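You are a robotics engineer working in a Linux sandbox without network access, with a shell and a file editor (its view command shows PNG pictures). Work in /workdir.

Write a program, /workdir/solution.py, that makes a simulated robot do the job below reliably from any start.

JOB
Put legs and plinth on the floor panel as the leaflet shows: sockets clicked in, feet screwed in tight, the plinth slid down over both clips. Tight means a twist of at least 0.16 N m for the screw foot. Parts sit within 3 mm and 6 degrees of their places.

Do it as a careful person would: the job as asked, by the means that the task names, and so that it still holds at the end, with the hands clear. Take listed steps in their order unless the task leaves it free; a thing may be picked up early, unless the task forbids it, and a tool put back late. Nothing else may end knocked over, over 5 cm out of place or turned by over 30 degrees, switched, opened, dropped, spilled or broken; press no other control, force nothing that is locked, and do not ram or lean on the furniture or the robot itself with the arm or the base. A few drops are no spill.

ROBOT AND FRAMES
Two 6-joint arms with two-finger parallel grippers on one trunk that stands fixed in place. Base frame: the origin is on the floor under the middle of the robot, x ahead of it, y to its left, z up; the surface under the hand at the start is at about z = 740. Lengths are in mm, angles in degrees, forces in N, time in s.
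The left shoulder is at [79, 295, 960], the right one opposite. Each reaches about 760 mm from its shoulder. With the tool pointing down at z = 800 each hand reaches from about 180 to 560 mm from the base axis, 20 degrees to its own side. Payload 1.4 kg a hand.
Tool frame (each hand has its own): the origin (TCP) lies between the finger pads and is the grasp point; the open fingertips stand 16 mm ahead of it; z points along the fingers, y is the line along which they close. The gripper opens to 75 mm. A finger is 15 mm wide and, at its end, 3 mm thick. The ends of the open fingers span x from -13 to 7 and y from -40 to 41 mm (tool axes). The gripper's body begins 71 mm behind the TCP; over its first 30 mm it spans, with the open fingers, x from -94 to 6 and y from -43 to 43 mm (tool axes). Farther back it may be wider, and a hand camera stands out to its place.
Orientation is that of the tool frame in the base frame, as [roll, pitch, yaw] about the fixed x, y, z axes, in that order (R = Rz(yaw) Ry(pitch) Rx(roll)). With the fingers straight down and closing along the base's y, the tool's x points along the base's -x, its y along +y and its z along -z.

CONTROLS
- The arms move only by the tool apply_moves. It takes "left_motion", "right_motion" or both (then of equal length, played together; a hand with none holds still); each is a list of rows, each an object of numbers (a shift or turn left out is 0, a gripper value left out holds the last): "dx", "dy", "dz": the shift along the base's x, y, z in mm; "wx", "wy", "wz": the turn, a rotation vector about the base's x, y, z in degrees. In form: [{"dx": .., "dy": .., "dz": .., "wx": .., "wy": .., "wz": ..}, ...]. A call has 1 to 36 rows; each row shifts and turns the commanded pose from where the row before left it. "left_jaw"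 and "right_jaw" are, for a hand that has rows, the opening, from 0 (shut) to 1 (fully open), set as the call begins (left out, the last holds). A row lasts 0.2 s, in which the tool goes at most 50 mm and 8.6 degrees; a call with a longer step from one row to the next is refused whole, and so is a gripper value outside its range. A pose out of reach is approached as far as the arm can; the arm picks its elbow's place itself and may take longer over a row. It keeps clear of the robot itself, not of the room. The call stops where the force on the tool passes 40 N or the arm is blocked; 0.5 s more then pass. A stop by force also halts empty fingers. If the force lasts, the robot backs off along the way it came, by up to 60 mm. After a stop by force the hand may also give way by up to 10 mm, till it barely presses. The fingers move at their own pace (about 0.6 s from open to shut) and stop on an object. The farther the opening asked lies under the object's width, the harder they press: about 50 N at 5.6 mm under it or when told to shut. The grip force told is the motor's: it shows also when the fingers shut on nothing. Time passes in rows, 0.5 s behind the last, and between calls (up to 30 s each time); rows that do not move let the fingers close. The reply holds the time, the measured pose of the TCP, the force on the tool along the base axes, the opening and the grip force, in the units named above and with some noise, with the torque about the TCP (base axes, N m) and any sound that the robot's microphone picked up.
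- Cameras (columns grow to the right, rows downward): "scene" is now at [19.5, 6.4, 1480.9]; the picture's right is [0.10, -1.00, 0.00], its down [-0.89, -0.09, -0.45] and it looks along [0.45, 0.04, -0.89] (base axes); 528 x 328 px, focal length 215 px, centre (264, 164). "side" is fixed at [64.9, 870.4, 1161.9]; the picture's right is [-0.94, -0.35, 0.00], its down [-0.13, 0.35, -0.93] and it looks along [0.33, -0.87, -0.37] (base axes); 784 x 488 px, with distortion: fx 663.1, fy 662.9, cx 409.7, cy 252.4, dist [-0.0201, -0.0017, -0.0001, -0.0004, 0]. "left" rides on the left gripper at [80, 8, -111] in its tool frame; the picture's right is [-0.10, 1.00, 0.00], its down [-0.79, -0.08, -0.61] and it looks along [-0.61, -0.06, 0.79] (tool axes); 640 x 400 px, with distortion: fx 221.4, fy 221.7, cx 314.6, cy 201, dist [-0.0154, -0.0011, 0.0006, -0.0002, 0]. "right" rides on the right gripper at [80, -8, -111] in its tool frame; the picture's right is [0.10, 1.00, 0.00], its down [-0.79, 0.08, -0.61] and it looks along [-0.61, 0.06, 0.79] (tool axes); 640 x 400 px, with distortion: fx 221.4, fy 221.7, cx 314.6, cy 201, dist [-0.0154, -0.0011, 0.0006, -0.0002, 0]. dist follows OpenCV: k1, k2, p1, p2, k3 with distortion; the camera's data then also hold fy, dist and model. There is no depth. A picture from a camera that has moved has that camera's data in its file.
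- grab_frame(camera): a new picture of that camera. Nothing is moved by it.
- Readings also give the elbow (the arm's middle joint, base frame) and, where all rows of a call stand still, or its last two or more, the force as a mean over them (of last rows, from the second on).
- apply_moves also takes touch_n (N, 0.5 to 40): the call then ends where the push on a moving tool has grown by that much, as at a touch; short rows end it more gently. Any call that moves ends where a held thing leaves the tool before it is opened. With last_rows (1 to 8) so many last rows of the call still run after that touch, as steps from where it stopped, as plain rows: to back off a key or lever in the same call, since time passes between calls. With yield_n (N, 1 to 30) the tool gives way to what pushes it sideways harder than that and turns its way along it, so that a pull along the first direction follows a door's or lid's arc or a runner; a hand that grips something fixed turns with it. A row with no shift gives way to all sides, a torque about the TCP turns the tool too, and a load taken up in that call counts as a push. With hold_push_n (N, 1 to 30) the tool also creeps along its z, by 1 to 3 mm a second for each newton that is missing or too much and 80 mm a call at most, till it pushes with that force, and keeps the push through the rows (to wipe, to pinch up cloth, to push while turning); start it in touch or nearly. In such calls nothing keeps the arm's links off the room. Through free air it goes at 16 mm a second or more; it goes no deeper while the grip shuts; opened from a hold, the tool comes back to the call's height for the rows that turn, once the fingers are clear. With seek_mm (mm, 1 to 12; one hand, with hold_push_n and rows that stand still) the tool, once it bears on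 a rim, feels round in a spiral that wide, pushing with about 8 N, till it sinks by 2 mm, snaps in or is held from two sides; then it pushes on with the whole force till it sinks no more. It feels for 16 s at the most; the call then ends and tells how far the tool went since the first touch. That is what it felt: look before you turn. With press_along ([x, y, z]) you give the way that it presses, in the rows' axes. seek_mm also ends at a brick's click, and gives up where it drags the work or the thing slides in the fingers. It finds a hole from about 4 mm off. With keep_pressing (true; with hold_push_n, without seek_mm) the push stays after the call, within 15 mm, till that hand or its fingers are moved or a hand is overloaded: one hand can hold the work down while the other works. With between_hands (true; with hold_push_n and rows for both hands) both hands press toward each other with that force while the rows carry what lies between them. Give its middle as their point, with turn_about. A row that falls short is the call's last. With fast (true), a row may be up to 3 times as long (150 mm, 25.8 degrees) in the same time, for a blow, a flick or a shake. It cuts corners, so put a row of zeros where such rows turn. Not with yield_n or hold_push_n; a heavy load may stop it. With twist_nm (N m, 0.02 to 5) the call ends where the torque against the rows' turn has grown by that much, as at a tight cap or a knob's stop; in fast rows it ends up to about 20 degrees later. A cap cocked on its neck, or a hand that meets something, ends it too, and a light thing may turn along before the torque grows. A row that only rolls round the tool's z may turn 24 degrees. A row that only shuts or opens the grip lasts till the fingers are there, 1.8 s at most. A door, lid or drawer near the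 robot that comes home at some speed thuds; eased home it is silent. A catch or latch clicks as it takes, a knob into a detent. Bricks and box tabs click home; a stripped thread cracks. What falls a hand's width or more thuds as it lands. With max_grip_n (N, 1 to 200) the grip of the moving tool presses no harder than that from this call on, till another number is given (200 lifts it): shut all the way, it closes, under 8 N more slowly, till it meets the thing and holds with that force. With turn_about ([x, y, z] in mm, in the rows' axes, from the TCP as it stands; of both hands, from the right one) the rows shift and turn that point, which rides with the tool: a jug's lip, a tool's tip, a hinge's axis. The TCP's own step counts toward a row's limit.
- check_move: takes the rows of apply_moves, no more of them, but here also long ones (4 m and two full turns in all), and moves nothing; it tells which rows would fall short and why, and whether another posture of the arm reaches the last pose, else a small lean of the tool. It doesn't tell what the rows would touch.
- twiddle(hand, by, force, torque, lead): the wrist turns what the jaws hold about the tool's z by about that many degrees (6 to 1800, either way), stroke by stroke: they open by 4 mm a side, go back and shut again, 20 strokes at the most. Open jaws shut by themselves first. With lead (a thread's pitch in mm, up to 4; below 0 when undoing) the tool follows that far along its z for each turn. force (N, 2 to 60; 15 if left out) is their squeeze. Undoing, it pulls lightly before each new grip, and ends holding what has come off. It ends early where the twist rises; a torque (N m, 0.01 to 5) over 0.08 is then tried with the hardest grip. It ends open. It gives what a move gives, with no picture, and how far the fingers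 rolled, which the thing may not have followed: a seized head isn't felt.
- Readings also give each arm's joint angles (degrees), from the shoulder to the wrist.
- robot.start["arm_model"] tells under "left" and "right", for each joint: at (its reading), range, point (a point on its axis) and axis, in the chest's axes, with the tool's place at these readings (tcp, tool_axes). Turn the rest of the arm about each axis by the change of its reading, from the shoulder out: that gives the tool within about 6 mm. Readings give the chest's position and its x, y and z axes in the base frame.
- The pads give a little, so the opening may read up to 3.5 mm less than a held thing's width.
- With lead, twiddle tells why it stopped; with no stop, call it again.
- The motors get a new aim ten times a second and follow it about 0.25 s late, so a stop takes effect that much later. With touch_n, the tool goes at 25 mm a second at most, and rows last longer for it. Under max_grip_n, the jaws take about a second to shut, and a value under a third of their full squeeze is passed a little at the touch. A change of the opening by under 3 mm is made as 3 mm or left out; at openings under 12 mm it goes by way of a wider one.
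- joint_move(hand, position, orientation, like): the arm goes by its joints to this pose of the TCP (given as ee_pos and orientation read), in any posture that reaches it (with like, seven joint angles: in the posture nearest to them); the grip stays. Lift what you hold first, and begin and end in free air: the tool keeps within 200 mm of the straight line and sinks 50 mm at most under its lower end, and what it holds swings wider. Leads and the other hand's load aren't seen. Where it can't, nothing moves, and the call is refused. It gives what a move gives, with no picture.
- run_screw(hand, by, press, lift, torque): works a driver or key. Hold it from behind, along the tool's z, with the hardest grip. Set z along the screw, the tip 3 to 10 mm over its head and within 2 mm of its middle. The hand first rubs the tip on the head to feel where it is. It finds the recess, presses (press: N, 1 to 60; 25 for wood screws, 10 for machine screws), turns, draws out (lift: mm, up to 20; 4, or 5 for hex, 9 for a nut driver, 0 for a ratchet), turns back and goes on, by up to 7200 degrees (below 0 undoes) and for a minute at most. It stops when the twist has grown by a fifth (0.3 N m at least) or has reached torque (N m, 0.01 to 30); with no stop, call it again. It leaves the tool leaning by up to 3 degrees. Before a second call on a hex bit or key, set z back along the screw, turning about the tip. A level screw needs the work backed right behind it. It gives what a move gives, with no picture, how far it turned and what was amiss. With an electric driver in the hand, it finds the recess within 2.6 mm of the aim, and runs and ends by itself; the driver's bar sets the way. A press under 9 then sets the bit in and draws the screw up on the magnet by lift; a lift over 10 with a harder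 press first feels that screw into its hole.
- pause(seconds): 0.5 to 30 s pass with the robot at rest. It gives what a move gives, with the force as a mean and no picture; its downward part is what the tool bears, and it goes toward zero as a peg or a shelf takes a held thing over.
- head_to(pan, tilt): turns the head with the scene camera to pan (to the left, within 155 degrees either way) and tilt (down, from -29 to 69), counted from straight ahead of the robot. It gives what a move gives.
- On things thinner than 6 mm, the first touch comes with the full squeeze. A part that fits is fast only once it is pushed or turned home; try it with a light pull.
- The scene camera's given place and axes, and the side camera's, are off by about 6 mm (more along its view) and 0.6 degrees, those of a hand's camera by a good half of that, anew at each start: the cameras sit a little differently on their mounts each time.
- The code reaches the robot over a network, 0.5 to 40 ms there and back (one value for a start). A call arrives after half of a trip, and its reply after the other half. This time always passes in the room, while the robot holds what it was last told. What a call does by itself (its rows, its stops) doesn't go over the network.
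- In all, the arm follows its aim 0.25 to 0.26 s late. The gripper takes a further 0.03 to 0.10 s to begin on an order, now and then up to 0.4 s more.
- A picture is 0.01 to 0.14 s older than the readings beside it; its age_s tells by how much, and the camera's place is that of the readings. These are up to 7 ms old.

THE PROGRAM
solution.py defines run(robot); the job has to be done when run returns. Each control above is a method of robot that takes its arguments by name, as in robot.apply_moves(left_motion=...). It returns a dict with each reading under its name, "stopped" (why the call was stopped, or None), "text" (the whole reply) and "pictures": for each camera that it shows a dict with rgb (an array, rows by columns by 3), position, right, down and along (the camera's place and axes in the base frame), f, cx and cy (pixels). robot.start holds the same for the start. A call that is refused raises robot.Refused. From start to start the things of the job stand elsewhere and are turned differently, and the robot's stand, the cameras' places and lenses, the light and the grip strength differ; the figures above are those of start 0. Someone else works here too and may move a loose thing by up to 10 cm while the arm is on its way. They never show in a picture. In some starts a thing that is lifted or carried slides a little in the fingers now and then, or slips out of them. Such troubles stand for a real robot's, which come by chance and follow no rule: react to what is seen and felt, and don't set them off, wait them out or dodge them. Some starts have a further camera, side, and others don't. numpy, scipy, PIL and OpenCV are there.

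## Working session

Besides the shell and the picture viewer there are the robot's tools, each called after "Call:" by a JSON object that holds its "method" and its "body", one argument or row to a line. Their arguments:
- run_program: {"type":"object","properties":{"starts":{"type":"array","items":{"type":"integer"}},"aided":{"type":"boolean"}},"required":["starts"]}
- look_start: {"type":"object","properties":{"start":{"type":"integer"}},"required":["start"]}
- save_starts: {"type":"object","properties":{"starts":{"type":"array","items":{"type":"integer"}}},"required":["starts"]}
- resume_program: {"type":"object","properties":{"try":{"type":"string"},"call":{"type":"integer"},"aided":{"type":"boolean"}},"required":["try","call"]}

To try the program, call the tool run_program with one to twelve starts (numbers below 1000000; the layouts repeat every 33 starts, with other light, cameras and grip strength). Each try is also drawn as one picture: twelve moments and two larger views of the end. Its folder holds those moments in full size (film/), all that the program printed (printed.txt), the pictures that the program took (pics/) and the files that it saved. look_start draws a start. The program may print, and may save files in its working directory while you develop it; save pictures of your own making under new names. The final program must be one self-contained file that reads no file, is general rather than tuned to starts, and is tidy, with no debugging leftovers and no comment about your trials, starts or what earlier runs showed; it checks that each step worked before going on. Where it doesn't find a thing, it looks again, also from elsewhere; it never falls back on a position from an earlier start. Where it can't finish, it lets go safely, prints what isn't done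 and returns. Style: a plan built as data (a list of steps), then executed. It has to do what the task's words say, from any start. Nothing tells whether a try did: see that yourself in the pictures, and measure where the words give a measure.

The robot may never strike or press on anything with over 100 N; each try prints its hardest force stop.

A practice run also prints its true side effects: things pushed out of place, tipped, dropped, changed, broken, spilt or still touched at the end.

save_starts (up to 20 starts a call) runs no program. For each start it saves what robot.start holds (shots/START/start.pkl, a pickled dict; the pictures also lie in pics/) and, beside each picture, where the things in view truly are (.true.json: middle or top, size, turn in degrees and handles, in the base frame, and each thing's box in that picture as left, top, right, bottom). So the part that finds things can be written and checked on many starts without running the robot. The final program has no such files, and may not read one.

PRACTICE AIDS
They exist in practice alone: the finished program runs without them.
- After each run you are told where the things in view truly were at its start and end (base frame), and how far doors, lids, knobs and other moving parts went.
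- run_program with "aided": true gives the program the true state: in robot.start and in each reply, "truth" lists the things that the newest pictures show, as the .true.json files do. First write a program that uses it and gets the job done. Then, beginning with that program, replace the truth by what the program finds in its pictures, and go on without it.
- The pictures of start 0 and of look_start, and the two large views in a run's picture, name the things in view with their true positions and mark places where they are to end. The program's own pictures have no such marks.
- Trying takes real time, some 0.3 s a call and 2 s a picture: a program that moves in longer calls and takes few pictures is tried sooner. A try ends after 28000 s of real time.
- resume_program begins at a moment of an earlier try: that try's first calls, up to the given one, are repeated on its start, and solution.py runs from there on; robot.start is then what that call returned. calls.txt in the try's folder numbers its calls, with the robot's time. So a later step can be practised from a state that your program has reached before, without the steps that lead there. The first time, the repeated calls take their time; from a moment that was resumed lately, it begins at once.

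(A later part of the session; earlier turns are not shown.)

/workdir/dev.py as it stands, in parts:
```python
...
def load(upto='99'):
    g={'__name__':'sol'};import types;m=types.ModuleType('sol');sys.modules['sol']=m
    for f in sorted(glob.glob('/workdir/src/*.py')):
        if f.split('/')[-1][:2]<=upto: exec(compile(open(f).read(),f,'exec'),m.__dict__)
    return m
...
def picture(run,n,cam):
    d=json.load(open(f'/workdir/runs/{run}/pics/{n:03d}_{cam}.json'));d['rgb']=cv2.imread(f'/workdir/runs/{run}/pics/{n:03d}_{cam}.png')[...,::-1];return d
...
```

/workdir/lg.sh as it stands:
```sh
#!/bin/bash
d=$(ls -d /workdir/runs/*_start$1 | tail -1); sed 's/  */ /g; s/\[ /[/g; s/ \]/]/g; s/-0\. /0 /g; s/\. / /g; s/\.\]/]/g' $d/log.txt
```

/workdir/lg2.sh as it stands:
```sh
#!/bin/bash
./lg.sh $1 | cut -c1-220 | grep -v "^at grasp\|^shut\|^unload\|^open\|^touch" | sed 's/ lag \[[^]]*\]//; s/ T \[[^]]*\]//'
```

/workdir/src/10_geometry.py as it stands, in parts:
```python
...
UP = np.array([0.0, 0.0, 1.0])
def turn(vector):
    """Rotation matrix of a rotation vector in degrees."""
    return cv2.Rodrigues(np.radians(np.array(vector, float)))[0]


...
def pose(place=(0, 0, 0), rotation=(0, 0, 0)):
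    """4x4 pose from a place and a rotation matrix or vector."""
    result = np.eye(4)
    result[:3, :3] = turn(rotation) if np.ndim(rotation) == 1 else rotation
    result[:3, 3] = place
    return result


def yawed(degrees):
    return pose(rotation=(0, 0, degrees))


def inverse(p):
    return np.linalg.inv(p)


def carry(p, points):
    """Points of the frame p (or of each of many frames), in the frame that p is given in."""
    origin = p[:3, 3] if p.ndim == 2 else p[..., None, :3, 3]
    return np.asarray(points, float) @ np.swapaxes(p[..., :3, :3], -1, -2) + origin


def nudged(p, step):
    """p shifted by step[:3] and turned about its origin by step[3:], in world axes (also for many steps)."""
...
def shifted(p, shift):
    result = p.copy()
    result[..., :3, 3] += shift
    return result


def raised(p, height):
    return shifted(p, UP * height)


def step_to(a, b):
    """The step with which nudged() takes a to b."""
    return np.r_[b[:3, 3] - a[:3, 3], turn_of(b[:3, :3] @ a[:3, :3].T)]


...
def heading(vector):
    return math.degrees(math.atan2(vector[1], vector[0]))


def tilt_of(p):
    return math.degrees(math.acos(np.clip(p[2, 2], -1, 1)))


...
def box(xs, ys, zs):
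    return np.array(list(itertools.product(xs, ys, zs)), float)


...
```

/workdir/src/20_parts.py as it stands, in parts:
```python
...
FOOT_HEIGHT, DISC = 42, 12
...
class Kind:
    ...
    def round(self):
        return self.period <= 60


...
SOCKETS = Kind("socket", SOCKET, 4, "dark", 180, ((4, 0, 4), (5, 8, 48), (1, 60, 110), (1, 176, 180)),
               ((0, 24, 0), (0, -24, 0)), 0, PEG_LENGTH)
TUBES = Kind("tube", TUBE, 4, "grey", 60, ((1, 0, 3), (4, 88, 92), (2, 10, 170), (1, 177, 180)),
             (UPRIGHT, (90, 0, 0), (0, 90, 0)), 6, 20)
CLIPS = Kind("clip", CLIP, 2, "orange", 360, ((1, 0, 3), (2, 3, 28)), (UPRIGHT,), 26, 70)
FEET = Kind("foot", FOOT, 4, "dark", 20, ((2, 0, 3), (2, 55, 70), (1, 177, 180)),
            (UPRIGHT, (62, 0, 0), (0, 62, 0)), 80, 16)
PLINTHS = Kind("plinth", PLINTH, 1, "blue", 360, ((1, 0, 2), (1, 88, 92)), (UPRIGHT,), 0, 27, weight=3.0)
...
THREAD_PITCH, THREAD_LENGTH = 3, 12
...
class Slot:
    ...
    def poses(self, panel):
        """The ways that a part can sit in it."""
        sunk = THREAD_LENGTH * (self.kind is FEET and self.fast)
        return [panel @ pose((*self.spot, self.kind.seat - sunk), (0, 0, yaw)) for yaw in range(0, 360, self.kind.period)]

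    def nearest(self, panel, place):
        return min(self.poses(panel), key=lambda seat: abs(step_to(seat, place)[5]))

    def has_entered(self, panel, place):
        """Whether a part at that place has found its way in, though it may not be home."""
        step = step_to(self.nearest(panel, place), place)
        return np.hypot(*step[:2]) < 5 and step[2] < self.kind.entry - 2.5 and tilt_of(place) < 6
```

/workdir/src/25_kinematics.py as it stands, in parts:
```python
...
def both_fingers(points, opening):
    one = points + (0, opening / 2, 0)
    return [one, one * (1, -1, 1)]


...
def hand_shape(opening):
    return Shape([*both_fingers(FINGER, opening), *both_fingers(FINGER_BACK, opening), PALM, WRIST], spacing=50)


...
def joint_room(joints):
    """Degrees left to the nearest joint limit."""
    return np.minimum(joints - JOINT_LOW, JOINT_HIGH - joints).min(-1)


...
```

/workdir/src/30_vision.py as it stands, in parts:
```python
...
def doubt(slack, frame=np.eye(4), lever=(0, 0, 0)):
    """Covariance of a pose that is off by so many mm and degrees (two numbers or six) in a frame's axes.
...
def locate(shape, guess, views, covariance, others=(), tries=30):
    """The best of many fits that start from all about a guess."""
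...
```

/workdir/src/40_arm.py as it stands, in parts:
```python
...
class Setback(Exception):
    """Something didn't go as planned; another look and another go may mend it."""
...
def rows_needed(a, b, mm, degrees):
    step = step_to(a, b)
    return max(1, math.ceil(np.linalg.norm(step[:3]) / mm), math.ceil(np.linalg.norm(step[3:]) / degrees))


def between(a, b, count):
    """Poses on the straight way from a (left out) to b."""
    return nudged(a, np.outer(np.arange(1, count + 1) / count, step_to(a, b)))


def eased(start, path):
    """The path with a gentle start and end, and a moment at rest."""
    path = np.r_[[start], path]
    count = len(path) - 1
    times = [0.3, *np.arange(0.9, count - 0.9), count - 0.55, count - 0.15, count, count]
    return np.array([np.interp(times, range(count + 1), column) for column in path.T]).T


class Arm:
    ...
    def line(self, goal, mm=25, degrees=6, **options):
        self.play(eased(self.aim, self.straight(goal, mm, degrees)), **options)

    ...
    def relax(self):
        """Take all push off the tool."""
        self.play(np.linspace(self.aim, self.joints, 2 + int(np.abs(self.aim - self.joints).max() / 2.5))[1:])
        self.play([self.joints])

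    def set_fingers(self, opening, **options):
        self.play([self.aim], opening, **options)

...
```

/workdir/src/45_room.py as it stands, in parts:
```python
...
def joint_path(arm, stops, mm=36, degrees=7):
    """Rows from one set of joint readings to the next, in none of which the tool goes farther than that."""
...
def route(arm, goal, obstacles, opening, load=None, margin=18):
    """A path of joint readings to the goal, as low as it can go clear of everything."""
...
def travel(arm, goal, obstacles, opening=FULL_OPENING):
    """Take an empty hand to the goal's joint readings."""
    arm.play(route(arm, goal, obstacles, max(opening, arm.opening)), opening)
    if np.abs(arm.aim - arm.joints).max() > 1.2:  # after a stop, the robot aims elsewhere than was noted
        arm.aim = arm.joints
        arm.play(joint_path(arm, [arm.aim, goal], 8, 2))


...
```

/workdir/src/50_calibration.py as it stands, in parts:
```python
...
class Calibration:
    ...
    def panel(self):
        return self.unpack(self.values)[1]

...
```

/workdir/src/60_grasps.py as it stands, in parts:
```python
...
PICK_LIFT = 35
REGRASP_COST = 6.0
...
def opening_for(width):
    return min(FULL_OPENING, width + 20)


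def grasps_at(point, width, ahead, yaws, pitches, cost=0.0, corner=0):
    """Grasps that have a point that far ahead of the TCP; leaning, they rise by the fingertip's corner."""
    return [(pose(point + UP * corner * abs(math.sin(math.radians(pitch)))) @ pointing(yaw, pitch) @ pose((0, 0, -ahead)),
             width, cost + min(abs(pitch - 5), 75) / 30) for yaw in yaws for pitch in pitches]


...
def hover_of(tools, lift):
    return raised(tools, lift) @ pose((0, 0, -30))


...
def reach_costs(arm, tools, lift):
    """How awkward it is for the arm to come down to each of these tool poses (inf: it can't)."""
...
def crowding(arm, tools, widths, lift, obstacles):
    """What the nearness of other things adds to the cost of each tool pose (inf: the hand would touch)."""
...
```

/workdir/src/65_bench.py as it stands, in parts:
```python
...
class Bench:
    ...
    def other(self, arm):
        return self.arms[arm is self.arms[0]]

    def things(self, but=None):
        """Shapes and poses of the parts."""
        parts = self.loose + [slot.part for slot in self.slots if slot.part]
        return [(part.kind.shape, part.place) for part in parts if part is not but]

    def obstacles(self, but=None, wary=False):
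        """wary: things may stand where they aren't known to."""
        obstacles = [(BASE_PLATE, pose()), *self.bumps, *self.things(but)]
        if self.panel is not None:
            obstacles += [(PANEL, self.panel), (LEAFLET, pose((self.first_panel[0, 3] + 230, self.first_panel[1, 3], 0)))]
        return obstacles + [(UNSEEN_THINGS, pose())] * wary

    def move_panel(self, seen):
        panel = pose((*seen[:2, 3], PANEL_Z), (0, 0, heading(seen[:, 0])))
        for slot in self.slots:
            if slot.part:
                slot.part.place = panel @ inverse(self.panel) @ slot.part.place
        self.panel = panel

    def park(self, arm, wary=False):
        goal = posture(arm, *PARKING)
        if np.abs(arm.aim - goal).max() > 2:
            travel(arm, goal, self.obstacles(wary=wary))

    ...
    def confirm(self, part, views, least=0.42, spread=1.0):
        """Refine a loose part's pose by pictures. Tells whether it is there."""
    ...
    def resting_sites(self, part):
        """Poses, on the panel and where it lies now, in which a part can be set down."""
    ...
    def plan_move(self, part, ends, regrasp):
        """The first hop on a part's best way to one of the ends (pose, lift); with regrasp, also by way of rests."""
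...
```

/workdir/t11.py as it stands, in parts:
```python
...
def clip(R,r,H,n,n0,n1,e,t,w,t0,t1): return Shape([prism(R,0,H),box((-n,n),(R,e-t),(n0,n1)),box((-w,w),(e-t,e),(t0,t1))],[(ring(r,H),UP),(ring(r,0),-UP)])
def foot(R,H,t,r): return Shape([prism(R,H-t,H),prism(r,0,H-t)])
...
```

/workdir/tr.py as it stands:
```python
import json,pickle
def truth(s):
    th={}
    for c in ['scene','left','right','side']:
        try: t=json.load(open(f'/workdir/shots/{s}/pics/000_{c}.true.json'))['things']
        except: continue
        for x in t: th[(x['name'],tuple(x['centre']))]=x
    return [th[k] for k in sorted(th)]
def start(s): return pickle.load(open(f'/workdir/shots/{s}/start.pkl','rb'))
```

View /workdir/start0/pics/000_side.png

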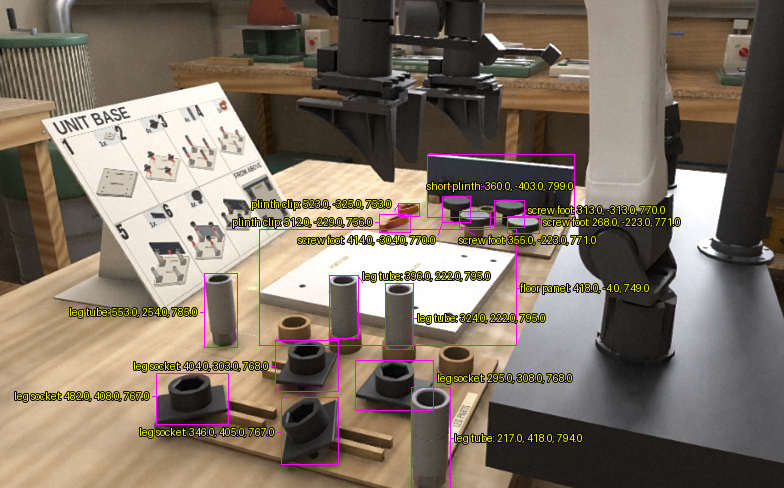

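```bash
cd /workdir; python3 -c "
import tr
for s in (0,32):
  print(s)
  for t in tr.truth(s): print({k:v for k,v in t.items() if k not in('box',)})
" | cut -c1-220; ls runs; ./lg2.sh 32 | head -5; sed -n 1,60p runs/014_start32/log.txt | cut -c1-230
```

```text
0
{'name': 'floor panel', 'centre': [418.0, -4.0, 749.0], 'size': [298.0, 300.0, 18.0], 'yaw': -92.0, 'tilt': 0, 'foot_top_z': [740.0, 758.0]}
{'name': 'leg socket', 'centre': [295.0, 308.0, 768.0], 'size': [54.0, 70.0, 36.0], 'yaw': -90.0, 'tilt': 0, 'foot_top_z': [750.0, 786.0]}
{'name': 'leg socket', 'centre': [346.0, 405.0, 767.0], 'size': [54.0, 70.0, 36.0], 'yaw': -156.0, 'tilt': 23, 'foot_top_z': [740.0, 794.0]}
{'name': 'leg socket', 'centre': [404.0, 303.0, 768.0], 'size': [54.0, 70.0, 36.0], 'yaw': 12.0, 'tilt': 0, 'foot_top_z': [750.0, 786.0]}
{'name': 'leg socket', 'centre': [482.0, 408.0, 767.0], 'size': [54.0, 70.0, 36.0], 'yaw': -50.0, 'tilt': 3, 'foot_top_z': [748.0, 787.0]}
{'name': 'leg tube', 'centre': [217.0, 418.0, 794.0], 'size': [33.0, 33.0, 90.0], 'yaw': -140.0, 'tilt': 0, 'foot_top_z': [749.0, 839.0]}
{'name': 'leg tube', 'centre': [324.0, 222.0, 795.0], 'size': [33.0, 33.0, 90.0], 'yaw': -90.0, 'tilt': 0, 'foot_top_z': [750.0, 840.0]}
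{'name': 'leg tube', 'centre': [396.0, 222.0, 795.0], 'size': [33.0, 33.0, 90.0], 'yaw': -90.0, 'tilt': 0, 'foot_top_z': [750.0, 840.0]}
{'name': 'leg tube', 'centre': [553.0, 254.0, 785.0], 'size': [33.0, 33.0, 90.0], 'yaw': 9.0, 'tilt': 0, 'foot_top_z': [740.0, 830.0]}
{'name': 'plinth clip', 'centre': [512.0, -229.0, 756.0], 'size': [42.0, 58.0, 14.0], 'yaw': 141.0, 'tilt': 21, 'foot_top_z': [737.0, 774.0]}
{'name': 'plinth clip', 'centre': [523.0, -325.0, 753.0], 'size': [42.0, 58.0, 14.0], 'yaw': 41.0, 'tilt': 14, 'foot_top_z': [738.0, 768.0]}
{'name': 'screw foot', 'centre': [268.0, -223.0, 771.0], 'size': [54.0, 54.0, 42.0], 'yaw': -90.0, 'tilt': 0, 'foot_top_z': [750.0, 792.0]}
{'name': 'screw foot', 'centre': [313.0, -313.0, 770.0], 'size': [54.0, 54.0, 42.0], 'yaw': -83.0, 'tilt': 2, 'foot_top_z': [748.0, 792.0]}
{'name': 'screw foot', 'centre': [355.0, -223.0, 771.0], 'size': [54.0, 54.0, 42.0], 'yaw': -90.0, 'tilt': 0, 'foot_top_z': [750.0, 792.0]}
{'name': 'screw foot', 'centre': [414.0, -304.0, 770.0], 'size': [54.0, 54.0, 42.0], 'yaw': -173.0, 'tilt': 0, 'foot_top_z': [749.0, 791.0]}
{'name': 'short plinth', 'centre': [360.0, -403.0, 799.0], 'size': [298.0, 25.0, 100.0], 'yaw': 0.0, 'tilt': 0, 'foot_top_z': [749.0, 849.0]}
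32
{'name': 'floor panel', 'centre': [360.0, 50.0, 749.0], 'size': [298.0, 300.0, 18.0], 'yaw': -90.0, 'tilt': 0, 'foot_top_z': [740.0, 758.0]}
{'name': 'leg socket', 'centre': [340.0, 509.0, 758.0], 'size': [54.0, 70.0, 36.0], 'yaw': -88.0, 'tilt': 23, 'foot_top_z': [731.0, 785.0]}
{'name': 'leg socket', 'centre': [356.0, 394.0, 767.0], 'size': [54.0, 70.0, 36.0], 'yaw': -159.0, 'tilt': 0, 'foot_top_z': [749.0, 785.0]}
{'name': 'leg socket', 'centre': [447.0, 364.0, 768.0], 'size': [54.0, 70.0, 36.0], 'yaw': -13.0, 'tilt': 0, 'foot_top_z': [750.0, 786.0]}
{'name': 'leg socket', 'centre': [503.0, 474.0, 763.0], 'size': [54.0, 70.0, 36.0], 'yaw': -126.0, 'tilt': 22, 'foot_top_z': [731.0, 795.0]}
{'name': 'leg tube', 'centre': [215.0, 382.0, 794.0], 'size': [33.0, 33.0, 90.0], 'yaw': 129.0, 'tilt': 0, 'foot_top_z': [749.0, 839.0]}
{'name': 'leg tube', 'centre': [370.0, 242.0, 794.0], 'size': [33.0, 33.0, 90.0], 'yaw': -81.0, 'tilt': 0, 'foot_top_z': [749.0, 839.0]}
{'name': 'leg tube', 'centre': [376.0, 305.0, 794.0], 'size': [33.0, 33.0, 90.0], 'yaw': 161.0, 'tilt': 0, 'foot_top_z': [749.0, 839.0]}
{'name': 'leg tube', 'centre': [553.0, 320.0, 785.0], 'size': [33.0, 33.0, 90.0], 'yaw': -108.0, 'tilt': 0, 'foot_top_z': [740.0, 830.0]}
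{'name': 'plinth clip', 'centre': [457.0, -293.0, 756.0], 'size': [42.0, 58.0, 14.0], 'yaw': 8.0, 'tilt': 0, 'foot_top_z': [749.0, 763.0]}
{'name': 'plinth clip', 'centre': [575.0, -206.0, 747.0], 'size': [42.0, 58.0, 14.0], 'yaw': 137.0, 'tilt': 0, 'foot_top_z': [740.0, 754.0]}
{'name': 'screw foot', 'centre': [256.0, -197.0, 771.0], 'size': [54.0, 54.0, 42.0], 'yaw': -88.0, 'tilt': 0, 'foot_top_z': [750.0, 792.0]}
{'name': 'screw foot', 'centre': [258.0, -284.0, 771.0], 'size': [54.0, 54.0, 42.0], 'yaw': -88.0, 'tilt': 0, 'foot_top_z': [750.0, 792.0]}
{'name': 'screw foot', 'centre': [343.0, -195.0, 771.0], 'size': [54.0, 54.0, 42.0], 'yaw': -88.0, 'tilt': 0, 'foot_top_z': [750.0, 792.0]}
{'name': 'screw foot', 'centre': [345.0, -282.0, 771.0], 'size': [54.0, 54.0, 42.0], 'yaw': -88.0, 'tilt': 0, 'foot_top_z': [750.0, 792.0]}
{'name': 'short plinth', 'centre': [353.0, -375.0, 799.0], 'size': [298.0, 25.0, 100.0], 'yaw': 2.0, 'tilt': 0, 'foot_top_z': [749.0, 849.0]}
002_start1
004_start0
005_start0
005_start1
005_start8
006_start0
007_start1
008_start0
008_start20
008_start23
008_start4
008_start9
009_start0
010_start0
011_start0
011_start4
012_start32
013_start32
014_start32
015_start32
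016_start32
017_start32
018_start32
019_start32
020_start32
021_start32
022_start32
023_start32
56 got 57.6 Tz 0.13 None foot [48.0] tube [-154.0] sock [90.0] panel [-90.0]
52 got 53.7 Tz 0.17 None foot [44.0] tube [-154.0] sock [89.0] panel [-90.0]
48 got 50.2 Tz 0.18 None foot [40.0] tube [-154.0] sock [89.0] panel [-90.0]
44 got 46.3 Tz 0.21 None foot [37.0] tube [-155.0] sock [89.0] panel [-90.0]
41 got 43.4 Tz 0.28 None foot [34.0] tube [-155.0] sock [89.0] panel [-90.0]
choose socket 4.054813053455526 25 [  6.52 -14.28  50.75]
refit 0.69 [-0.39  0.99  1.21 -0.35  0.37  0.01]
at grasp #7 [-0.5 -0.3 -0.8 -0.  -0.  -0.2] lag [-0.1 -0.2 -0.4 -0.3  0.3  0.2] F [-0.5 -0.1 -0.7] T [ 0.03 -0.05  0.02] o 60.0
shut #8 [-0.6  0.5 -0.6 -0.3  0.3 -0.2] lag [-0.  -1.  -0.6 -0.  -0.   0.2] F [-0.7  0.2  1.1] T [ 0.04 -0.01  0.01] o 36.1
see #11 held 0.75 [ 0.6  1.7 -0.7  0.6 -0.2  0.3] panel 0.87 [ 1.6 -0.8 -0.  -0.1  0.1 -0.2] ERR [-2.3  4.3 26.1  0.2  0.6 -0.1]
see #13 held 0.73 [-0.1 -0.1 -0.1  0.2 -0.3 -0. ] panel 0.88 [ 1.1 -1.1 -0.1 -0.1  0.2 -0.4] ERR [-0.1  2.4 19.1 -0.6  0.1 -0.1]
hover #15 [-0.1 -0.5 11.9  0.1  0.3 -0.2] lag [-1.1 -0.2  1.2  0.1 -0.2  0.1] F [ 1.8 -1.8 -0.6] T [0.02 0.   0.03] o 36.1
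touch #16 [ 0.1 -0.7 11.2 -0.1  0.1  0. ] lag [-1.3 -0.  -2.   0.3  0.1 -0.1] F [ 1.4 -0.4  0.1] T [-0.02 -0.01  0.07] o 36.1
load #17 [-0.5 -0.5  9.3 -0.   0.1  0.1] lag [-5.3  3.9 -9.9  1.3  1.2 -0.2] F [ 0.2 -0.3  2.5] T [0.02 0.01 0.03] o 36.1
star7,0 #18 [-0.4 -0.8  6.8  0.1  0.1  0.1] lag [-5.4  4.1 -7.4  1.2  1.2 -0.2] F [-1.   0.4  2.8] T [ 0.01 -0.03  0.08] o 36.1
see #19 held 0.74 [ 0.   0.   0.2 -0.1  0.2  0.1] panel 0.87 [ 0.5 -1.2 -0.4 -0.   0.1 -0.4] ERR [-1.1  0.5  6.6  0.1  0.1  0.1]
press8 #20 [-0.7 -0.2  5.3 -0.  -0.1  0.2] lag [-16.3  14.3 -29.4   3.5   3.9   0. ] F [ 1.3 -1.7  8.8] T [-0.05 -0.09  0.03] o 36.1
press14 #21 [-2.3 -0.5  3.6  0.1  0.1  0. ] lag [-27.1  25.8 -49.3   5.9   6.6   0.2] F [-2.9  2.2 12.8] T [-0.07 -0.05 -0.11] o 36.1
press20 #22 [-2.4  0.1  1.7  0.2  0.4  0.1] lag [-40.   37.  -67.9   8.3   9.1   0.2] F [ 0.8  0.8 17.9] T [-0.06 -0.04  0.02] o 36.1
press25 #23 [-3.7  1.2 -3.7  0.2  0.6  0. ] lag [-49.7  45.9 -78.6  10.4  11.2   0.2] F [ 1.4 -0.7 22.2] T [ 0.06  0.16 -0.02] o 36.2 heard: snap
see #24 held 0.77 [ 0.2  0.  -0.2  0.   0.4 -0.1] panel 0.82 [-3.5  0.8 -5.2  0.5  0.6 -0.4] ERR [-0.7  0.8  1.3  0.   0.3  0.1]
unload #26 [ 1.1  0.4  1.6 -0.9 -0.4  0.3] lag [-0.7 -0.   0.   0.1  0.1 -0.1] F [ 1.4 -2.1 -0.7] T [ 0.19  0.27 -0.02] o 36.2
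open #27 [ 0.9  0.8  1.2 -0.9 -0.4  0.4] lag [-0.5 -0.4  0.4  0.1  0.1 -0.2] F [ 0.9 -1.   0.4] T [-0.02  0.   -0.02] o 60.2
   TRUE [440.0, -55.0, 766.0] 90.0 0 [748.0, 784.0] ([360.0, 50.0, 749.0], -90.0)
SAVE s1 29
choose socket 3.4204751092932026 35 [-1.05 -0.14 77.25]
refit 0.65 [-0.3   1.45  1.84  0.03  0.58  0.13]
at grasp #34 [ 0.  -0.5 -0.2  0.2 -0.3  0.1] lag [-1.2 -0.3 -1.8  0.1  0.3  0.1] F [ 1.7  1.3 -0.7] T [-0.05 -0.04 -0.06] o 60.2
shut #35 [-0.8 -0.3 -0.8  0.  -0.   0.2] lag [-0.4 -0.5 -1.2  0.3  0.1 -0. ] F [ 0.4 -0.7  0.7] T [-0.02  0.05  0.03] o 36.1
see #38 held 0.66 [ 2.7  2.2  0.6 -0.1 -0.4 -0.3] panel 0.85 [-0.2 -0.6 -0.2 -0.1  0.  -0.1] ERR [-0.9  3.1 29.6  0.  -0.5  1. ]
see #40 held 0.64 [ 0.   0.   0.  -0.   0.1 -0. ] panel 0.84 [-0.2 -0.6 -0.  -0.2  0.  -0.1] ERR [ 0.5  1.1 17.6  0.2 -0.   0.6]
hover #41 [-0.  -0.6 13.9  0.2  0.5 -0.2] lag [-0.5 -0.4 -0.6 -0.3 -0.3 -0.3] F [-2.1  1.4  0.5] T [ 0.01  0.   -0.06] o 36.1
touch #42 [ 0.8 -0.4 10.3  0.3  0.4 -0.2] lag [-1.3 -0.6 -2.9 -0.4 -0.2 -0.3] F [-1.1 -0.2  0.8] T [-0.01  0.    0.11] o 36.1
load #43 [ 0.9 -0.4  8.8  0.2  0.2 -0.1] lag [-2.4  0.2 -7.7 -0.   0.2 -0.4] F [ 0.2 -0.7  3.6] T [-0.02  0.02  0.11] o 36.1
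star7,0 #44 [0.8 1.3 5.5 0.2 0.  0.1] lag [-2.3 -1.5 -4.5 -0.   0.4 -0.6] F [-3.8  1.   1.8] T [-0.01 -0.07  0.1 ] o 36.1
see #45 held 0.64 [ 0.   0.   0.  -0.   0.1 -0. ] panel 0.82 [-0.2  0.5 -0.2 -0.1  0.  -0.1] ERR [ 0.4  0.1  5.8  0.2 -0.   0. ]
press8 #46 [0.9 0.8 4.8 0.4 0.  0.1] lag [ -4.6   3.4 -19.3   0.7   0.9  -0. ] F [-1.1 -0.1  7.4] T [ 0.04 -0.04  0.05] o 36.1
press14 #47 [ 0.6  1.3  3.4  0.4 -0.2  0.2] lag [ -7.9   5.4 -32.8   1.4   1.8  -0.1] F [ 0.8 -0.3 13. ] T [ 0.   -0.01 -0.03] o 36.1
press20 #48 [ 0.5  1.7 -1.1  0.6  0.2  0.2] lag [-12.    7.8 -42.9   1.9   2.1  -0.2] F [-3.   1.1 15.6] T [-0.1  -0.18  0.01] o 36.1 heard: snap
see #49 held 0.65 [-0.1 -0.  -0.1  0.2 -0.4 -0. ] panel 0.83 [ 0.2  0.7 -2.1  0.1  0.2  0. ] ERR [ 0.3  0.2  0.9  0.2 -0.5  0.1]
unload #51 [0.9 1.4 1.7 0.4 0.2 0.2] lag [ 0.2  0.3  0.   0.1 -0.1  0.1] F [-0.6  0.4  0.1] T [-0.09 -0.17  0.01] o 36.1
open #52 [1.1 1.5 1.3 0.4 0.2 0.3] lag [-0.   0.2  0.4  0.1 -0.1 -0. ] F [ 0.6 -0.3  0.9] T [-0.01 -0.02  0.01] o 60.1
   TRUE [440.0, 155.0, 766.0] -90.0 0 [748.0, 784.0] ([360.0, 50.0, 749.0], -90.0)
SAVE s0 54
choose socket 4.559980975011114 6 [ 2.08 -7.74 22.94]
refit 0.6 [-0.77  1.47 -0.2  -1.09  0.06 -0.39]
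at grasp #59 [-0.1  0.8 -0.9 -0.  -0.1  0.2] lag [-2.  -0.5 -2.2 -0.2  0.2 -0.3] F [2.8 0.6 0.4] T [0.   0.06 0.03] o 60.1
shut #60 [-0.2  0.5 -0.9 -0.  -0.2 -0.1] lag [-1.9 -0.2 -2.2 -0.2  0.2  0. ] F [-0.3  0.3  1. ] T [ 0.02  0.02 -0.04] o 36.2
see #63 held 0.51 [-2.   1.1  2.1 -0.6 -1.4  0.2] panel 0.88 [ 0.5 -0.9  1.3  0.  -0.3 -0.1] ERR [-1.2 -0.  27.  -1.5  0.   0.6]
see #65 held 0.59 [ 1.5  0.9 -1.7  0.9  1.1 -0.2] panel 0.88 [ 0.2 -2.   1.1  0.1 -0.2 -0.1] ERR [ 1.5  6.1 18.8  1.3  0.1  0.1]
hover #67 [-0.3  0.2 10.1 -0.1  0.1 -0.1] lag [-1.5 -0.5  2.3 -0.3  0.1 -0.1] F [ 0.5 -0.8 -0.2] T [0.05 0.   0.02] o 36.2
touch #68 [-0.2  0.1 10.1 -0.1  0.  -0.2] lag [-1.6 -0.4  0.2 -0.2  0.1 -0. ] F [ 0.2 -0.9 -0.1] T [ 0.01 -0.06  0.02] o 36.2
load #69 [-0.6  0.3  9.6 -0.1  0.  -0.1] lag [-3.9  6.2 -6.3  1.5  0.6  0.1] F [ 0.6 -0.3  2.5] T [ 0.04 -0.04  0.01] o 36.2
star7,0 #70 [-1.4  1.4  9.6 -0.   0.2  0.1] lag [-3.1  5.2 -6.3  1.4  0.4 -0.1] F [-1.8  2.4  2.2] T [ 0.01 -0.11  0.01] o 36.2
star10,0 #71 [ 1.1 -1.9  7.7 -0.7 -0.1  0.2] lag [-5.5  8.4 -4.4  2.   0.7 -0.2] F [ 1.2 -1.4  0.7] T [-0.01  0.02  0.1 ] o 36.2
star10,3 #72 [-0.7 -1.8  9.1 -0.7 -0.1  2.7] lag [-4.2  8.4 -5.9  2.   0.8  0.4] F [1.1 0.2 0.9] T [-0.08  0.03 -0.07] o 36.2
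star10,-3 #73 [-0.4  1.2  9.4  0.3  0.  -2.8] lag [-3.6  5.1 -6.1  1.   0.7 -0.2] F [0.4 0.5 1.8] T [-0.01  0.05 -0.01] o 36.1
star13,0 #74 [-0.7  0.8  7.4  0.1  0.3 -0.2] lag [-3.7  5.7 -4.1  1.2  0.4  0.2] F [ 0.5 -1.7  1.1] T [-0.02  0.01  0.04] o 36.1
see #75 held 0.58 [-0.1  0.1 -0.1  0.1  0.1  0.2] panel 0.88 [-2.1  0.3  0.2  0.1 -0.2 -0.6] ERR [0.4 0.6 8.3 0.1 0.1 0. ]
press8 #76 [-0.6  1.8  5.5  0.2  0.  -0.2] lag [-10.   23.3 -19.2   5.3   1.6   0.5] F [ 0.  -1.2  6.6] T [-0.02  0.    0.07] o 36.1
press14 #77 [-1.   3.4  3.2  0.5 -0.1 -0. ] lag [-16.5  39.  -30.9   9.    2.8   0.6] F [-0.1 -0.9 12.1] T [-0.03  0.07  0.03] o 36.1
press20 #78 [-2.6  3.7  2.   0.8  0.1 -0.2] lag [-22.1  56.2 -42.3  12.8   3.6   0.9] F [ 0.4 -1.7 16.2] T [-0.13  0.01  0.  ] o 36.1
press25 #79 [-3.2  5.6 -0.7  1.3  0.2 -0.1] lag [-27.6  69.1 -49.1  15.6   4.3   0.9] F [ 0.5 -1.3 19.9] T [-0.1   0.03 -0.01] o 36.1
press30 #80 [-3.5  7.2 -5.6  1.7  0.2 -0.3] lag [-33.8  82.8 -52.6  18.6   5.1   1. ] F [ 0.9 -2.8 22.1] T [-0.37  0.2   0.03] o 36.1 heard: snap
see #81 held 0.66 [ 0.3 -0.1 -0.4 -0.  -0.2 -0. ] panel 0.92 [ 1.7 -2.8 -0.9  0.2  0.   1.4] ERR [-6.3 11.2 -3.2  1.2 -0.1 -2. ]
```

```bash
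cd /workdir; grep -n "stopped\|twist" runs/022_start32/log.txt | head -5; python3 - <<'E'
import pickle
st=pickle.load(open('/workdir/runs/022_start32/state.pkl','rb'))
for k,a,d in st['calls']:
    if d.get('stopped'): print(k,{x:y for x,y in a.items() if 'motion' not in x},d['stopped'],d.get('heard'),[x for x in d]); print(d['text'][:900]); break
st=pickle.load(open('/workdir/runs/014_start32/state.pkl','rb'))
print([(d.get('heard')) for k,a,d in st['calls'] if d.get('heard')])
E
python3 -c "import pyflakes" ; python3 -c "import pylint"; python3 - <<'E'
import sys; sys.path.insert(0,'/workdir')
import tr
for s in (5,6,9,10,15,17,19,30):
    T=tr.truth(s); p=[t for t in T if 'panel' in t['name']][0]
    print(s,p['centre'][:2],p['yaw'],[(t['name'][-4:],int(t['centre'][0]-p['centre'][0]),int(t['centre'][1]-p['centre'][1])) for t in T if abs(t['centre'][1]-p['centre'][1])<215 and t is not p])
E
```

```text
['snap', 'snap', 'snap', 'snap']
5 [460.0, 0.0] -90.0 [('tube', -61, 192), ('tube', 46, 186), ('tube', 176, 213), ('foot', 79, -210)]
6 [503.0, 3.0] -91.0 [('tube', 197, 205)]
9 [510.0, 50.0] -90.0 [('tube', 26, 134), ('foot', -98, -195)]
10 [538.0, 44.0] -178.0 [('tube', -86, 199)]
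15 [450.0, -9.0] -92.0 [('tube', 133, 211)]
17 [460.0, 50.0] -90.0 [('tube', -131, 135), ('tube', 218, 166)]
19 [523.0, -10.0] -91.0 [('tube', -203, 204), ('tube', -33, 156), ('clip', 76, -192), ('foot', -155, -213), ('foot', -68, -213)]
30 [460.0, 50.0] -90.0 [('tube', -11, 130), ('clip', 166, -203), ('foot', -94, -212), ('foot', -7, -214)]Traceback (most recent call last):
  File "<string>", line 1, in <module>
    import pyflakes
ModuleNotFoundError: No module named 'pyflakes'
Traceback (most recent call last):
  File "<string>", line 1, in <module>
    import pylint
ModuleNotFoundError: No module named 'pylint'
```

```bash
cd /workdir; cat > src/70_holding.py <<'E'
# ---------------------------------------------------------------- holding a part

NO_FORCE = np.zeros(3)


class Hold:
    """A part in a hand. inside is its pose in the tool's frame; caught, it is in its place and can't be carried off."""

    def __init__(self, bench, part, move):
        self.bench, self.arm, self.part, self.width = bench, move.arm, part, move.width
        inside = inverse(self.arm.tool) @ part.place
        self.inside = shifted(inside, (0, -(inside @ move.grasp)[1, 3], 0))
        self.trim, self.caught = np.zeros(6), False

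    @property
    def place(self):
        return self.arm.tool @ self.inside

    @property
    def firm(self):
        return -5.5 < self.arm.opening - self.width < 4

    def height_over(self, seat):
        return self.place[2, 3] - seat[2, 3]

    def joints_at(self, places):
        return self.arm.build.joints(places @ inverse(self.inside))

    def aim_for(self, place, force=NO_FORCE):
        """The aim that brings the part to a place, bears its weight and has it push with a force."""
        kind, joints = self.part.kind, self.joints_at(place)
        return joints + self.trim + self.arm.build.strain(joints, carry(place, kind.middle), force + UP * kind.weight)

    def play(self, path, **options):
        self.arm.play(path, **options)
        if not self.firm:
            raise Setback(f"the {self.part.kind.name} has slipped from the fingers")

    def carry_to(self, place):
        self.trim = np.zeros(6)
        load = carry(self.inside, self.part.kind.shape.points[::5])
        self.play(route(self.arm, self.aim_for(place), self.bench.obstacles(self.part), self.width, load))

    def glide(self, place, force=NO_FORCE, mm=8):
        """Move the part straight to a place."""
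        count = rows_needed(self.place, place, mm, 4)
        path = self.joints_at(np.r_[[self.place], between(self.place, place, count)])
        leads = np.linspace(self.arm.aim - path[0], self.aim_for(place, force) - path[-1], count + 1)
        self.play(eased(self.arm.aim, (path + leads)[1:]))

    def settle(self, place):
        self.arm.settle(place @ inverse(self.inside), tries=2)
        self.trim = self.trim + self.arm.aim - self.aim_for(place)

    def stir(self, place, force, swings):
        """Push the part toward a place while it swings to and fro by each of the steps in turn."""
        steps = np.concatenate([np.outer(np.sin(np.arange(1, 9) * np.pi / 4), swing) for swing in swings])
        shares = np.minimum(np.arange(1, len(steps) + 1) / 3, 1)
        middles = self.arm.aim + np.outer(shares, self.aim_for(place, force) - self.arm.aim)
        self.play(middles + self.joints_at(nudged(place, steps)) - self.joints_at(place))

    def look(self, spread=1.0, watcher=None):
        """Find how the part lies in the fingers, by the hand's own camera or the other's. Gives the picture."""
        kind, view = self.part.kind, (watcher or self.arm).look()
        if watcher:
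            self.play([self.arm.aim])
            view.covers.append((hand_shape(round(self.width)), self.arm.tool))
        tool, place = self.arm.tool, self.place
        lever = place[:3, 3] - carry(tool, (0, 0, 8))
        for width in (spread, 3):
            slack = width * np.array((3, 3, 3, 1, 2, 1) if kind is PLINTHS else (3, 1.5, 3, 2, 7, 6))
            fit = locate(kind.shape, place, [view], doubt(slack, tool, lever), self.bench.things(self.part), int(15 + 20 * width))
            if fit.support > 0.45:
                break
        if fit.support < 0.3:
            raise Setback(f"the {kind.name} can't be made out in the fingers")
        self.inside = inverse(tool) @ fit.place
        return view

    def sight(self, slot, seat, spread=1.0, watcher=None):
        """Measure the part and the panel in one picture. Gives the seat as it is seen there."""
        view = self.look(spread, watcher)
        self.part.place = self.place
        return slot.nearest(self.bench.measure_panel(view), seat)

    def let_go(self, lift=PICK_LIFT):
        arm = self.arm
        arm.relax()
        self.part.place = self.place
        arm.set_fingers(opening_for(self.width))
        self.bench.hold = None
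        withdraw(arm, lift)


def withdraw(arm, lift=PICK_LIFT):
    """Take open fingers up and away from what is between them."""
    tool = arm.aimed
    path = arm.build.joints(np.r_[between(tool, raised(tool, lift), math.ceil(lift / 12)), [hover_of(tool, lift)]])
    reachable = list(itertools.takewhile(lambda joints: joint_room(joints) > 0, path))
    arm.play(eased(arm.aim, reachable or [arm.aim]))


def come_over(bench, part, move, ends):
    """Bring a hand over a part and look at it, till the grasp that suits what is seen is at hand."""
    for _ in range(4):
        arm, tool = move.arm, part.place @ move.grasp
        bench.park(bench.other(arm))
        travel(arm, arm.build.joints(hover_of(tool, PICK_LIFT)), bench.obstacles(), opening_for(move.width))
        if not bench.confirm(part, [arm.look()]):
            raise Setback(f"the {part.kind.name} isn't where it was")
        seen = part.place @ move.grasp
        cost = crowding(arm, seen[None], np.array([move.width]), PICK_LIFT, bench.obstacles(part))[0]
        if np.abs(step_to(tool, seen)).max() < 6 and np.isfinite(cost):
            return move
        move = bench.plan_move(part, ends)
        if move is None:
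            break
    raise Setback(f"no sure grasp on the {part.kind.name} was found")


def take(bench, part, move):
    """Come down on a part from over it, and grip it."""
    arm, tool = move.arm, part.place @ move.grasp
    arm.line(raised(tool, PICK_LIFT))
    arm.line(raised(tool, 2), 10)
    if np.linalg.norm(step_to(arm.tool, tool)[:3]) < 9:
        arm.settle(tool)
    if np.linalg.norm(step_to(arm.tool, tool)[:3]) > 4:
        tips = carry(arm.tool, np.concatenate(both_fingers(np.array([[1, 1.5, 16]]), arm.opening)))
        bench.bumps += [(BUMP, pose(tip)) for tip in tips]
        withdraw(arm)
        raise Setback(f"something is in the fingers' way to the {part.kind.name}")
    arm.set_fingers(0)
    hold = Hold(bench, part, move)
    if not hold.firm:
        arm.set_fingers(opening_for(move.width))
        withdraw(arm)
        raise Setback(f"the {part.kind.name} wasn't gripped as meant")
    bench.hold = hold
    return hold


def lift_off(hold):
    hold.glide(raised(hold.place, PICK_LIFT), mm=10)
    hold.look()
    hold.part.place = hold.place


def set_down(hold, place):
    """Stand the part at a place, let go, and see how it has come to rest."""
    hold.carry_to(raised(place, PICK_LIFT))
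    hold.look(0.5)
    hold.glide(raised(place, 8))
    hold.settle(raised(place, 8))
    hold.glide(raised(place, -1), -UP * 2, mm=4)
    hold.let_go()
    if not hold.bench.confirm(hold.part, [hold.arm.look()], spread=2):
        raise Setback(f"the {hold.part.kind.name} didn't stay where it was set down")


def fetch(bench, part, move, ends, slot=None):
    """Take a part, changing the grasp on the way as needed. Gives the hold and the end that it suits."""
    for _ in range(4):
        move = come_over(bench, part, move, ends)
        hold = take(bench, part, move)
        if move.last and slot and slot.has_entered(bench.panel, part.place):
            return hold, move.goal
        lift_off(hold)
        move = bench.plan_move(part, ends) or move
        if move.last:
            return hold, move.goal
        set_down(hold, move.goal)
        move = bench.plan_move(part, ends)
        if move is None:
            break
    raise Setback(f"no way was found to bring the {part.kind.name} to its place")


def put_aside(bench, part):
    """Move a loose part, or the one in the hand, to where it is out of the way."""
    ends = bench.resting_sites(part)
    move = bench.plan_move(part, ends, regrasp=False)
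    if move is None:
        raise Setback(f"no way was found to put the {part.kind.name} aside")
    set_down(*((bench.hold, move.goal) if bench.hold else fetch(bench, part, move, ends)))
E
cat > src/75_fitting.py <<'E'
# ---------------------------------------------------------------- putting parts in

SEARCHES = {  # how far a part swings sideways (mm) and is turned (degrees) in each round of feeling for the way in
    SOCKETS: ((6, 0), (8, 0), (10, 0), (10, 3), (10, -3), (12, 0), (12, 5), (12, -5)),
    TUBES: ((6, 0), (7, 8), (7, -8), (8, 0), (7, 16), (7, -16), (7, 24), (7, -24), (9, 4), (9, -4)),
    CLIPS: ((6, 0), (8, 0), (10, 0), (10, 0), (12, 0), (12, 0), (14, 0)),
    FEET: ((6, 0), (8, 0), (10, 0), (10, 0), (12, 0), (12, 0)),
}
SHAKES = ((2, 0), (3, 5), (4, 8), (7, 8), (12, 5))  # push (N) and swing (mm) for a part that sticks on its way down
PRESSES = (8, 14, 19, 23, 27, 31, 35, 38)
MOST_LAG = 135  # the robot takes an arm that trails its aim by much more for blocked
PANEL_WITHIN, PANEL_DRAWN_TO = 445, 420


def choose_part(bench, slot):
    """The loose part that is easiest to bring to a slot, its first move, and the ways that it may end."""
    kind = slot.kind
    ends = [Site(place, kind.entry + 20, pressed=kind is SOCKETS) for place in slot.poses(bench.panel)]
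    parts = [part for part in bench.loose if part.kind is kind]
    parts = [part for part in parts if slot.has_entered(bench.panel, part.place)] or parts
    if not parts:
        raise Setback(f"no {kind.name} was found")
    for regrasp in (False, True):
        options = [(part, bench.plan_move(part, ends, regrasp)) for part in parts]
        options = sorted((option for option in options if option[1]), key=lambda option: option[1].cost)
        if options and (regrasp or options[0][1].cost < 2 * REGRASP_COST):
            return *options[0], ends
    raise Setback(f"no way was found to bring a {kind.name} to its place")


def cross(radius, direction):
    return [np.r_[turn(UP * angle)[:, 0] * radius, 0, 0, 0] for angle in (direction, direction + 90)]


def feel_way_in(hold, slot, seat):
    """Rest the part on what takes it and stir it about till it drops in. Gives the seat as it was felt."""
    entry = slot.kind.entry
    hold.carry_to(raised(seat, entry + 18))
    for _ in range(3):
        seat = hold.sight(slot, seat)
        hold.glide(raised(seat, entry + 7), mm=6)
        seat = hold.sight(slot, seat, 0.4)
        hold.settle(raised(seat, entry + 4))
        hold.glide(raised(seat, entry - 3), -UP * 2.5, mm=3)
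        for count, (radius, yaw) in enumerate(SEARCHES[slot.kind]):
            if hold.height_over(seat) < entry - 3:
                break
            hold.stir(raised(seat, entry - 3) @ yawed(yaw), -UP * 3, cross(radius, 34 * count))
        seat = hold.sight(slot, seat, 0.4)
        step = step_to(seat, hold.place)
        if step[2] < entry - 2 and np.hypot(*step[:2]) < 4 and tilt_of(hold.place) < 5:
            return nudged(seat, step * (1, 1, 0, 0, 0, slot.kind is not CLIPS))
        hold.glide(raised(hold.place, entry + 18 - step[2]))
    raise Setback(f"{slot.name} didn't find its way in")


def work_down(hold, seat, sideways=NO_FORCE):
    """Slide a part down to its seat, shaking it the harder the more it sticks. Tells whether it got there."""
    swings = (lambda size: [np.r_[seat[:3, 0] * size, 0, 0, 0]] * 2) if hold.part.kind is PLINTHS else (lambda size: cross(size, 0))
    level = 0
    for _ in range(25):
        (push, swing), height = SHAKES[level], hold.height_over(seat)
        lower, force = raised(seat, max(height - 14, -1)), sideways - UP * push
        if swing:
            hold.stir(lower, force, swings(swing))
        else:
            hold.glide(lower, force, mm=5)
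        level += hold.height_over(seat) > height - 2
        if hold.height_over(seat) < 1 or level == len(SHAKES) or (level > 1 and hold.height_over(seat) < 2.5):
            break
    return hold.height_over(seat) < 2.5


def true_up(hold, slot, seat, watcher=None):
    """Shift and turn a part that has play in its seat till it is seen in the middle of that."""
    for _ in range(4):
        seat = hold.sight(slot, seat, 0.4, watcher)
        step = step_to(hold.place, seat) * ((1, 1, 0, 0, 0, 0) if watcher else (0, 0, 0, 0, 0, 1))
        if np.linalg.norm(step) < 1.5:
            break
        step = np.clip(step, -5, 5)
        hold.play([hold.arm.aim + hold.joints_at(nudged(hold.place, step)) - hold.joints_at(hold.place)] * 2)
    return seat


def click_in(hold, slot, seat):
    """Press a socket ever harder till it snaps home. Tells whether it is in."""
    arm, start = hold.arm, hold.arm.joints
    strain = arm.build.strain(start, hold.place[:3, 3], -UP)
    for force in PRESSES:
        before = arm.aim
        path = joint_path(arm, [before, start + strain * force], 12, 3)
        path = path[np.linalg.norm(arm.build.tool(path)[:, :3, 3] - arm.tool[:3, 3], axis=1) < MOST_LAG]
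        arm.sounds.clear()
        try:
            hold.play(path)
        except Stopped:
            break
        if arm.sounds:
            break
    snapped = "snap" in arm.sounds
    arm.relax()
    seat = hold.sight(slot, seat, 0.4)
    return hold.height_over(seat) < (3.5 if snapped else 1.2)


def leave_in(hold, slot, watcher=None):
    """Let go of a part in its slot, and see that it stays as it should."""
    bench, part = hold.bench, hold.part
    hold.let_go(slot.kind.entry + 20)
    bench.loose.remove(part)
    slot.part = part
    bench.check(slot, watcher or hold.arm)


def put_in(bench, slot):
    hold, seat = fetch(bench, *choose_part(bench, slot), slot)
    if not slot.has_entered(bench.panel, hold.place):
        seat = feel_way_in(hold, slot, seat)
    hold.caught = True
    if slot.kind is SOCKETS:
        slot.fast = click_in(hold, slot, seat)
        if not slot.fast:
            raise Setback(f"{slot.name} didn't click in")
    else:
        work_down(hold, seat)
    if slot.kind is CLIPS:
        true_up(hold, slot, seat)
    leave_in(hold, slot)


def hang_plinth(bench, slot):
    """Set the plinth's face against the clips' tabs and slide it down, while the other hand's camera watches."""
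    hold, seat = fetch(bench, *choose_part(bench, slot), slot)
    watcher, out, entry = bench.other(hold.arm), seat[:3, 1], slot.kind.entry
    if not slot.has_entered(bench.panel, hold.place):
        hold.carry_to(shifted(seat, UP * (entry + 23) + out * 14))
    hold.part.place = hold.place
    bench.watch(watcher, carry(seat, box((-149, -105, 105, 149), (0,), (0, 30, 70))), -out)
    for _ in range(3):
        for gap, spread in ((14, 1), (4, 0.5)) if not slot.has_entered(bench.panel, hold.place) else ():
            seat = hold.sight(slot, seat, spread, watcher)
            hold.glide(shifted(seat, UP * entry + out * gap), mm=5)
            hold.settle(shifted(seat, UP * entry + out * gap))
        hold.glide(shifted(seat, UP * min(entry, hold.height_over(seat)) - out * 1.5), -out * 2.5, mm=3)
        if work_down(hold, shifted(seat, -out * 1.5), -out * 2):
            hold.glide(seat, -UP * 2, mm=3)
            seat = true_up(hold, slot, seat, watcher)
            hold.caught = slot.holds(seat, hold.place, leeway=1.3)
            if hold.caught:
                return leave_in(hold, slot, watcher)
        hold.stir(raised(seat, entry), NO_FORCE, [np.r_[seat[:3, 0] * 5, 0, 0, 0]] * 2)
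        hold.glide(shifted(seat, UP * (entry + 23) + out * 14))
    raise Setback("the plinth didn't slide down over the clips")


def draw_panel_near(bench, slot):
    """Slide the panel toward the robot by a socket that is fast in it, so that the far legs can be pressed."""
    part = slot.part
    goal = shifted(part.place, (PANEL_DRAWN_TO - bench.panel[0, 3], 0, 0))
    ends = [Site(goal, PICK_LIFT, pressed=True)]
    move = bench.plan_move(part, ends, regrasp=False)
    if move is None:
        raise Setback("no grasp was found by which to draw the panel nearer")
    hold = take(bench, part, come_over(bench, part, move, ends))
    hold.caught, start = True, hold.place
    goal = shifted(start, goal[:3, 3] - part.place[:3, 3])
    for place in [*between(start, goal, rows_needed(start, goal, 12, 5)), goal, goal]:
        aim = hold.arm.aim + hold.joints_at(nudged(hold.place, np.clip(step_to(hold.place, place), -15, 15))) - hold.arm.joints
        if np.linalg.norm(step_to(hold.arm.tool, hold.arm.build.tool(aim))[:3]) < MOST_LAG / 1.5:
            hold.play(joint_path(hold.arm, [hold.arm.aim, aim], 5, 2))
    hold.arm.relax()
    bench.move_panel(hold.place @ inverse(start) @ bench.panel)
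    hold.let_go()
    bench.surveyed = False
E
cat > src/78_screwing.py <<'E'
# ---------------------------------------------------------------- screwing feet tight

LONGEST_STROKE, TURN_PER_ROW = 160, 7
SNUG, TIGHT = 0.17, 0.42  # N m: where the quick strokes end, and where the last small steps do
DISC_OPENING = 66


def disc_grasps(foot, pitch, yaws):
    """Tool poses with the fingertips on the rim of a foot's disc."""
    point = foot[:3, 3] + UP * (FOOT_HEIGHT - DISC + 3.5)
    return np.array([tool for tool, _, _ in grasps_at(point, 54, 16, yaws, (pitch,), corner=5)])


def choose_stroke(bench, slot):
    """The arm, the lean and the first and last yaw of the best clockwise stroke."""
    yaws, options = np.arange(270, -271, -10), []
    low = raised(slot.nearest(bench.panel, slot.part.place), -THREAD_LENGTH)
    for arm, pitch in itertools.product(bench.arms, range(-20, 51, 10)):
        tools = disc_grasps(low, pitch, yaws)
        costs = reach_costs(arm, tools, PICK_LIFT)
        some = np.isfinite(costs)
        costs[some] += crowding(arm, tools[some], np.full(some.sum(), DISC_OPENING - 20), PICK_LIFT,
                                bench.obstacles(slot.part, *slot.kin(bench.slots)))
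        for length in range(3, LONGEST_STROKE // 10 + 1):
            means = np.lib.stride_tricks.sliding_window_view(costs, length + 1).mean(1)
            first = means.argmin()
            options.append((means[first] + abs(pitch + 5) / 20 + 60 / length, len(options), arm, pitch, yaws[first], yaws[first + length]))
    cost, _, *stroke = min(options)
    if np.isinf(cost):
        raise Setback(f"{slot.name} can't be turned from anywhere")
    return stroke


def tighten(bench, slot):
    """Turn a foot stroke by stroke, following it down its thread, till the twist has risen well over what is asked."""
    arm, pitch, first, last = choose_stroke(bench, slot)
    part = slot.part
    bench.park(bench.other(arm))
    travel(arm, arm.build.joints(hover_of(disc_grasps(part.place, pitch, [first])[0], PICK_LIFT)), bench.obstacles(), DISC_OPENING)
    view = arm.look()
    seat = slot.nearest(bench.measure_panel(view), part.place)
    if not bench.confirm(part, [view]) or not slot.has_entered(bench.panel, part.place):
        raise Setback(f"{slot.name} isn't in its tube")
    axis, depth = pose((*part.place[:2, 3], seat[2, 3])), max(0.0, seat[2, 3] - part.place[2, 3])

    def stroke(start, end, depth, push=0.0):
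        """Aims from one yaw to another. With a push, they follow the thread down."""
        yaws = np.linspace(start, end, 1 + math.ceil(abs(end - start) / TURN_PER_ROW))
        depths = np.minimum(depth + bool(push) * (start - yaws) * THREAD_PITCH / 360, THREAD_LENGTH)
        path = arm.build.joints(shifted(disc_grasps(axis, pitch, yaws), -np.outer(depths, UP)))
        return path + [arm.build.strain(joints, axis[:3, 3], -UP * push) for joints in path]

    tool = arm.build.tool(stroke(first, first, depth)[0])
    arm.line(raised(tool, PICK_LIFT))
    arm.line(tool, 10)
    arm.settle(tool)
    for _ in range(math.ceil(1.6 * 360 * THREAD_LENGTH / THREAD_PITCH / (first - last)) + 1):
        arm.set_fingers(0)
        if not 49 < arm.opening < 57:
            break
        try:
            arm.play(eased(arm.aim, stroke(first, last, depth, push=1.5)), twist_nm=SNUG)
        except Stopped:
            arm.play([arm.aim])
        reached = first - (first - heading(arm.tool[:, 1]) + 90 + 15) % 360 + 15
        slot.fast = creep(arm, stroke(reached, reached - 2, depth), min(reached - last + 20, 60))
        depth = min(depth + (first - reached) * THREAD_PITCH / 360, THREAD_LENGTH)
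        arm.relax()
        arm.set_fingers(DISC_OPENING)
        if slot.fast:
            break
        arm.play(eased(arm.aim, stroke(reached, first, depth)))
    arm.set_fingers(DISC_OPENING)
    withdraw(arm)
    if not slot.fast:
        raise Setback(f"{slot.name} didn't get tight")
    bench.check(slot, arm)
E
```

```text
(no output)
```

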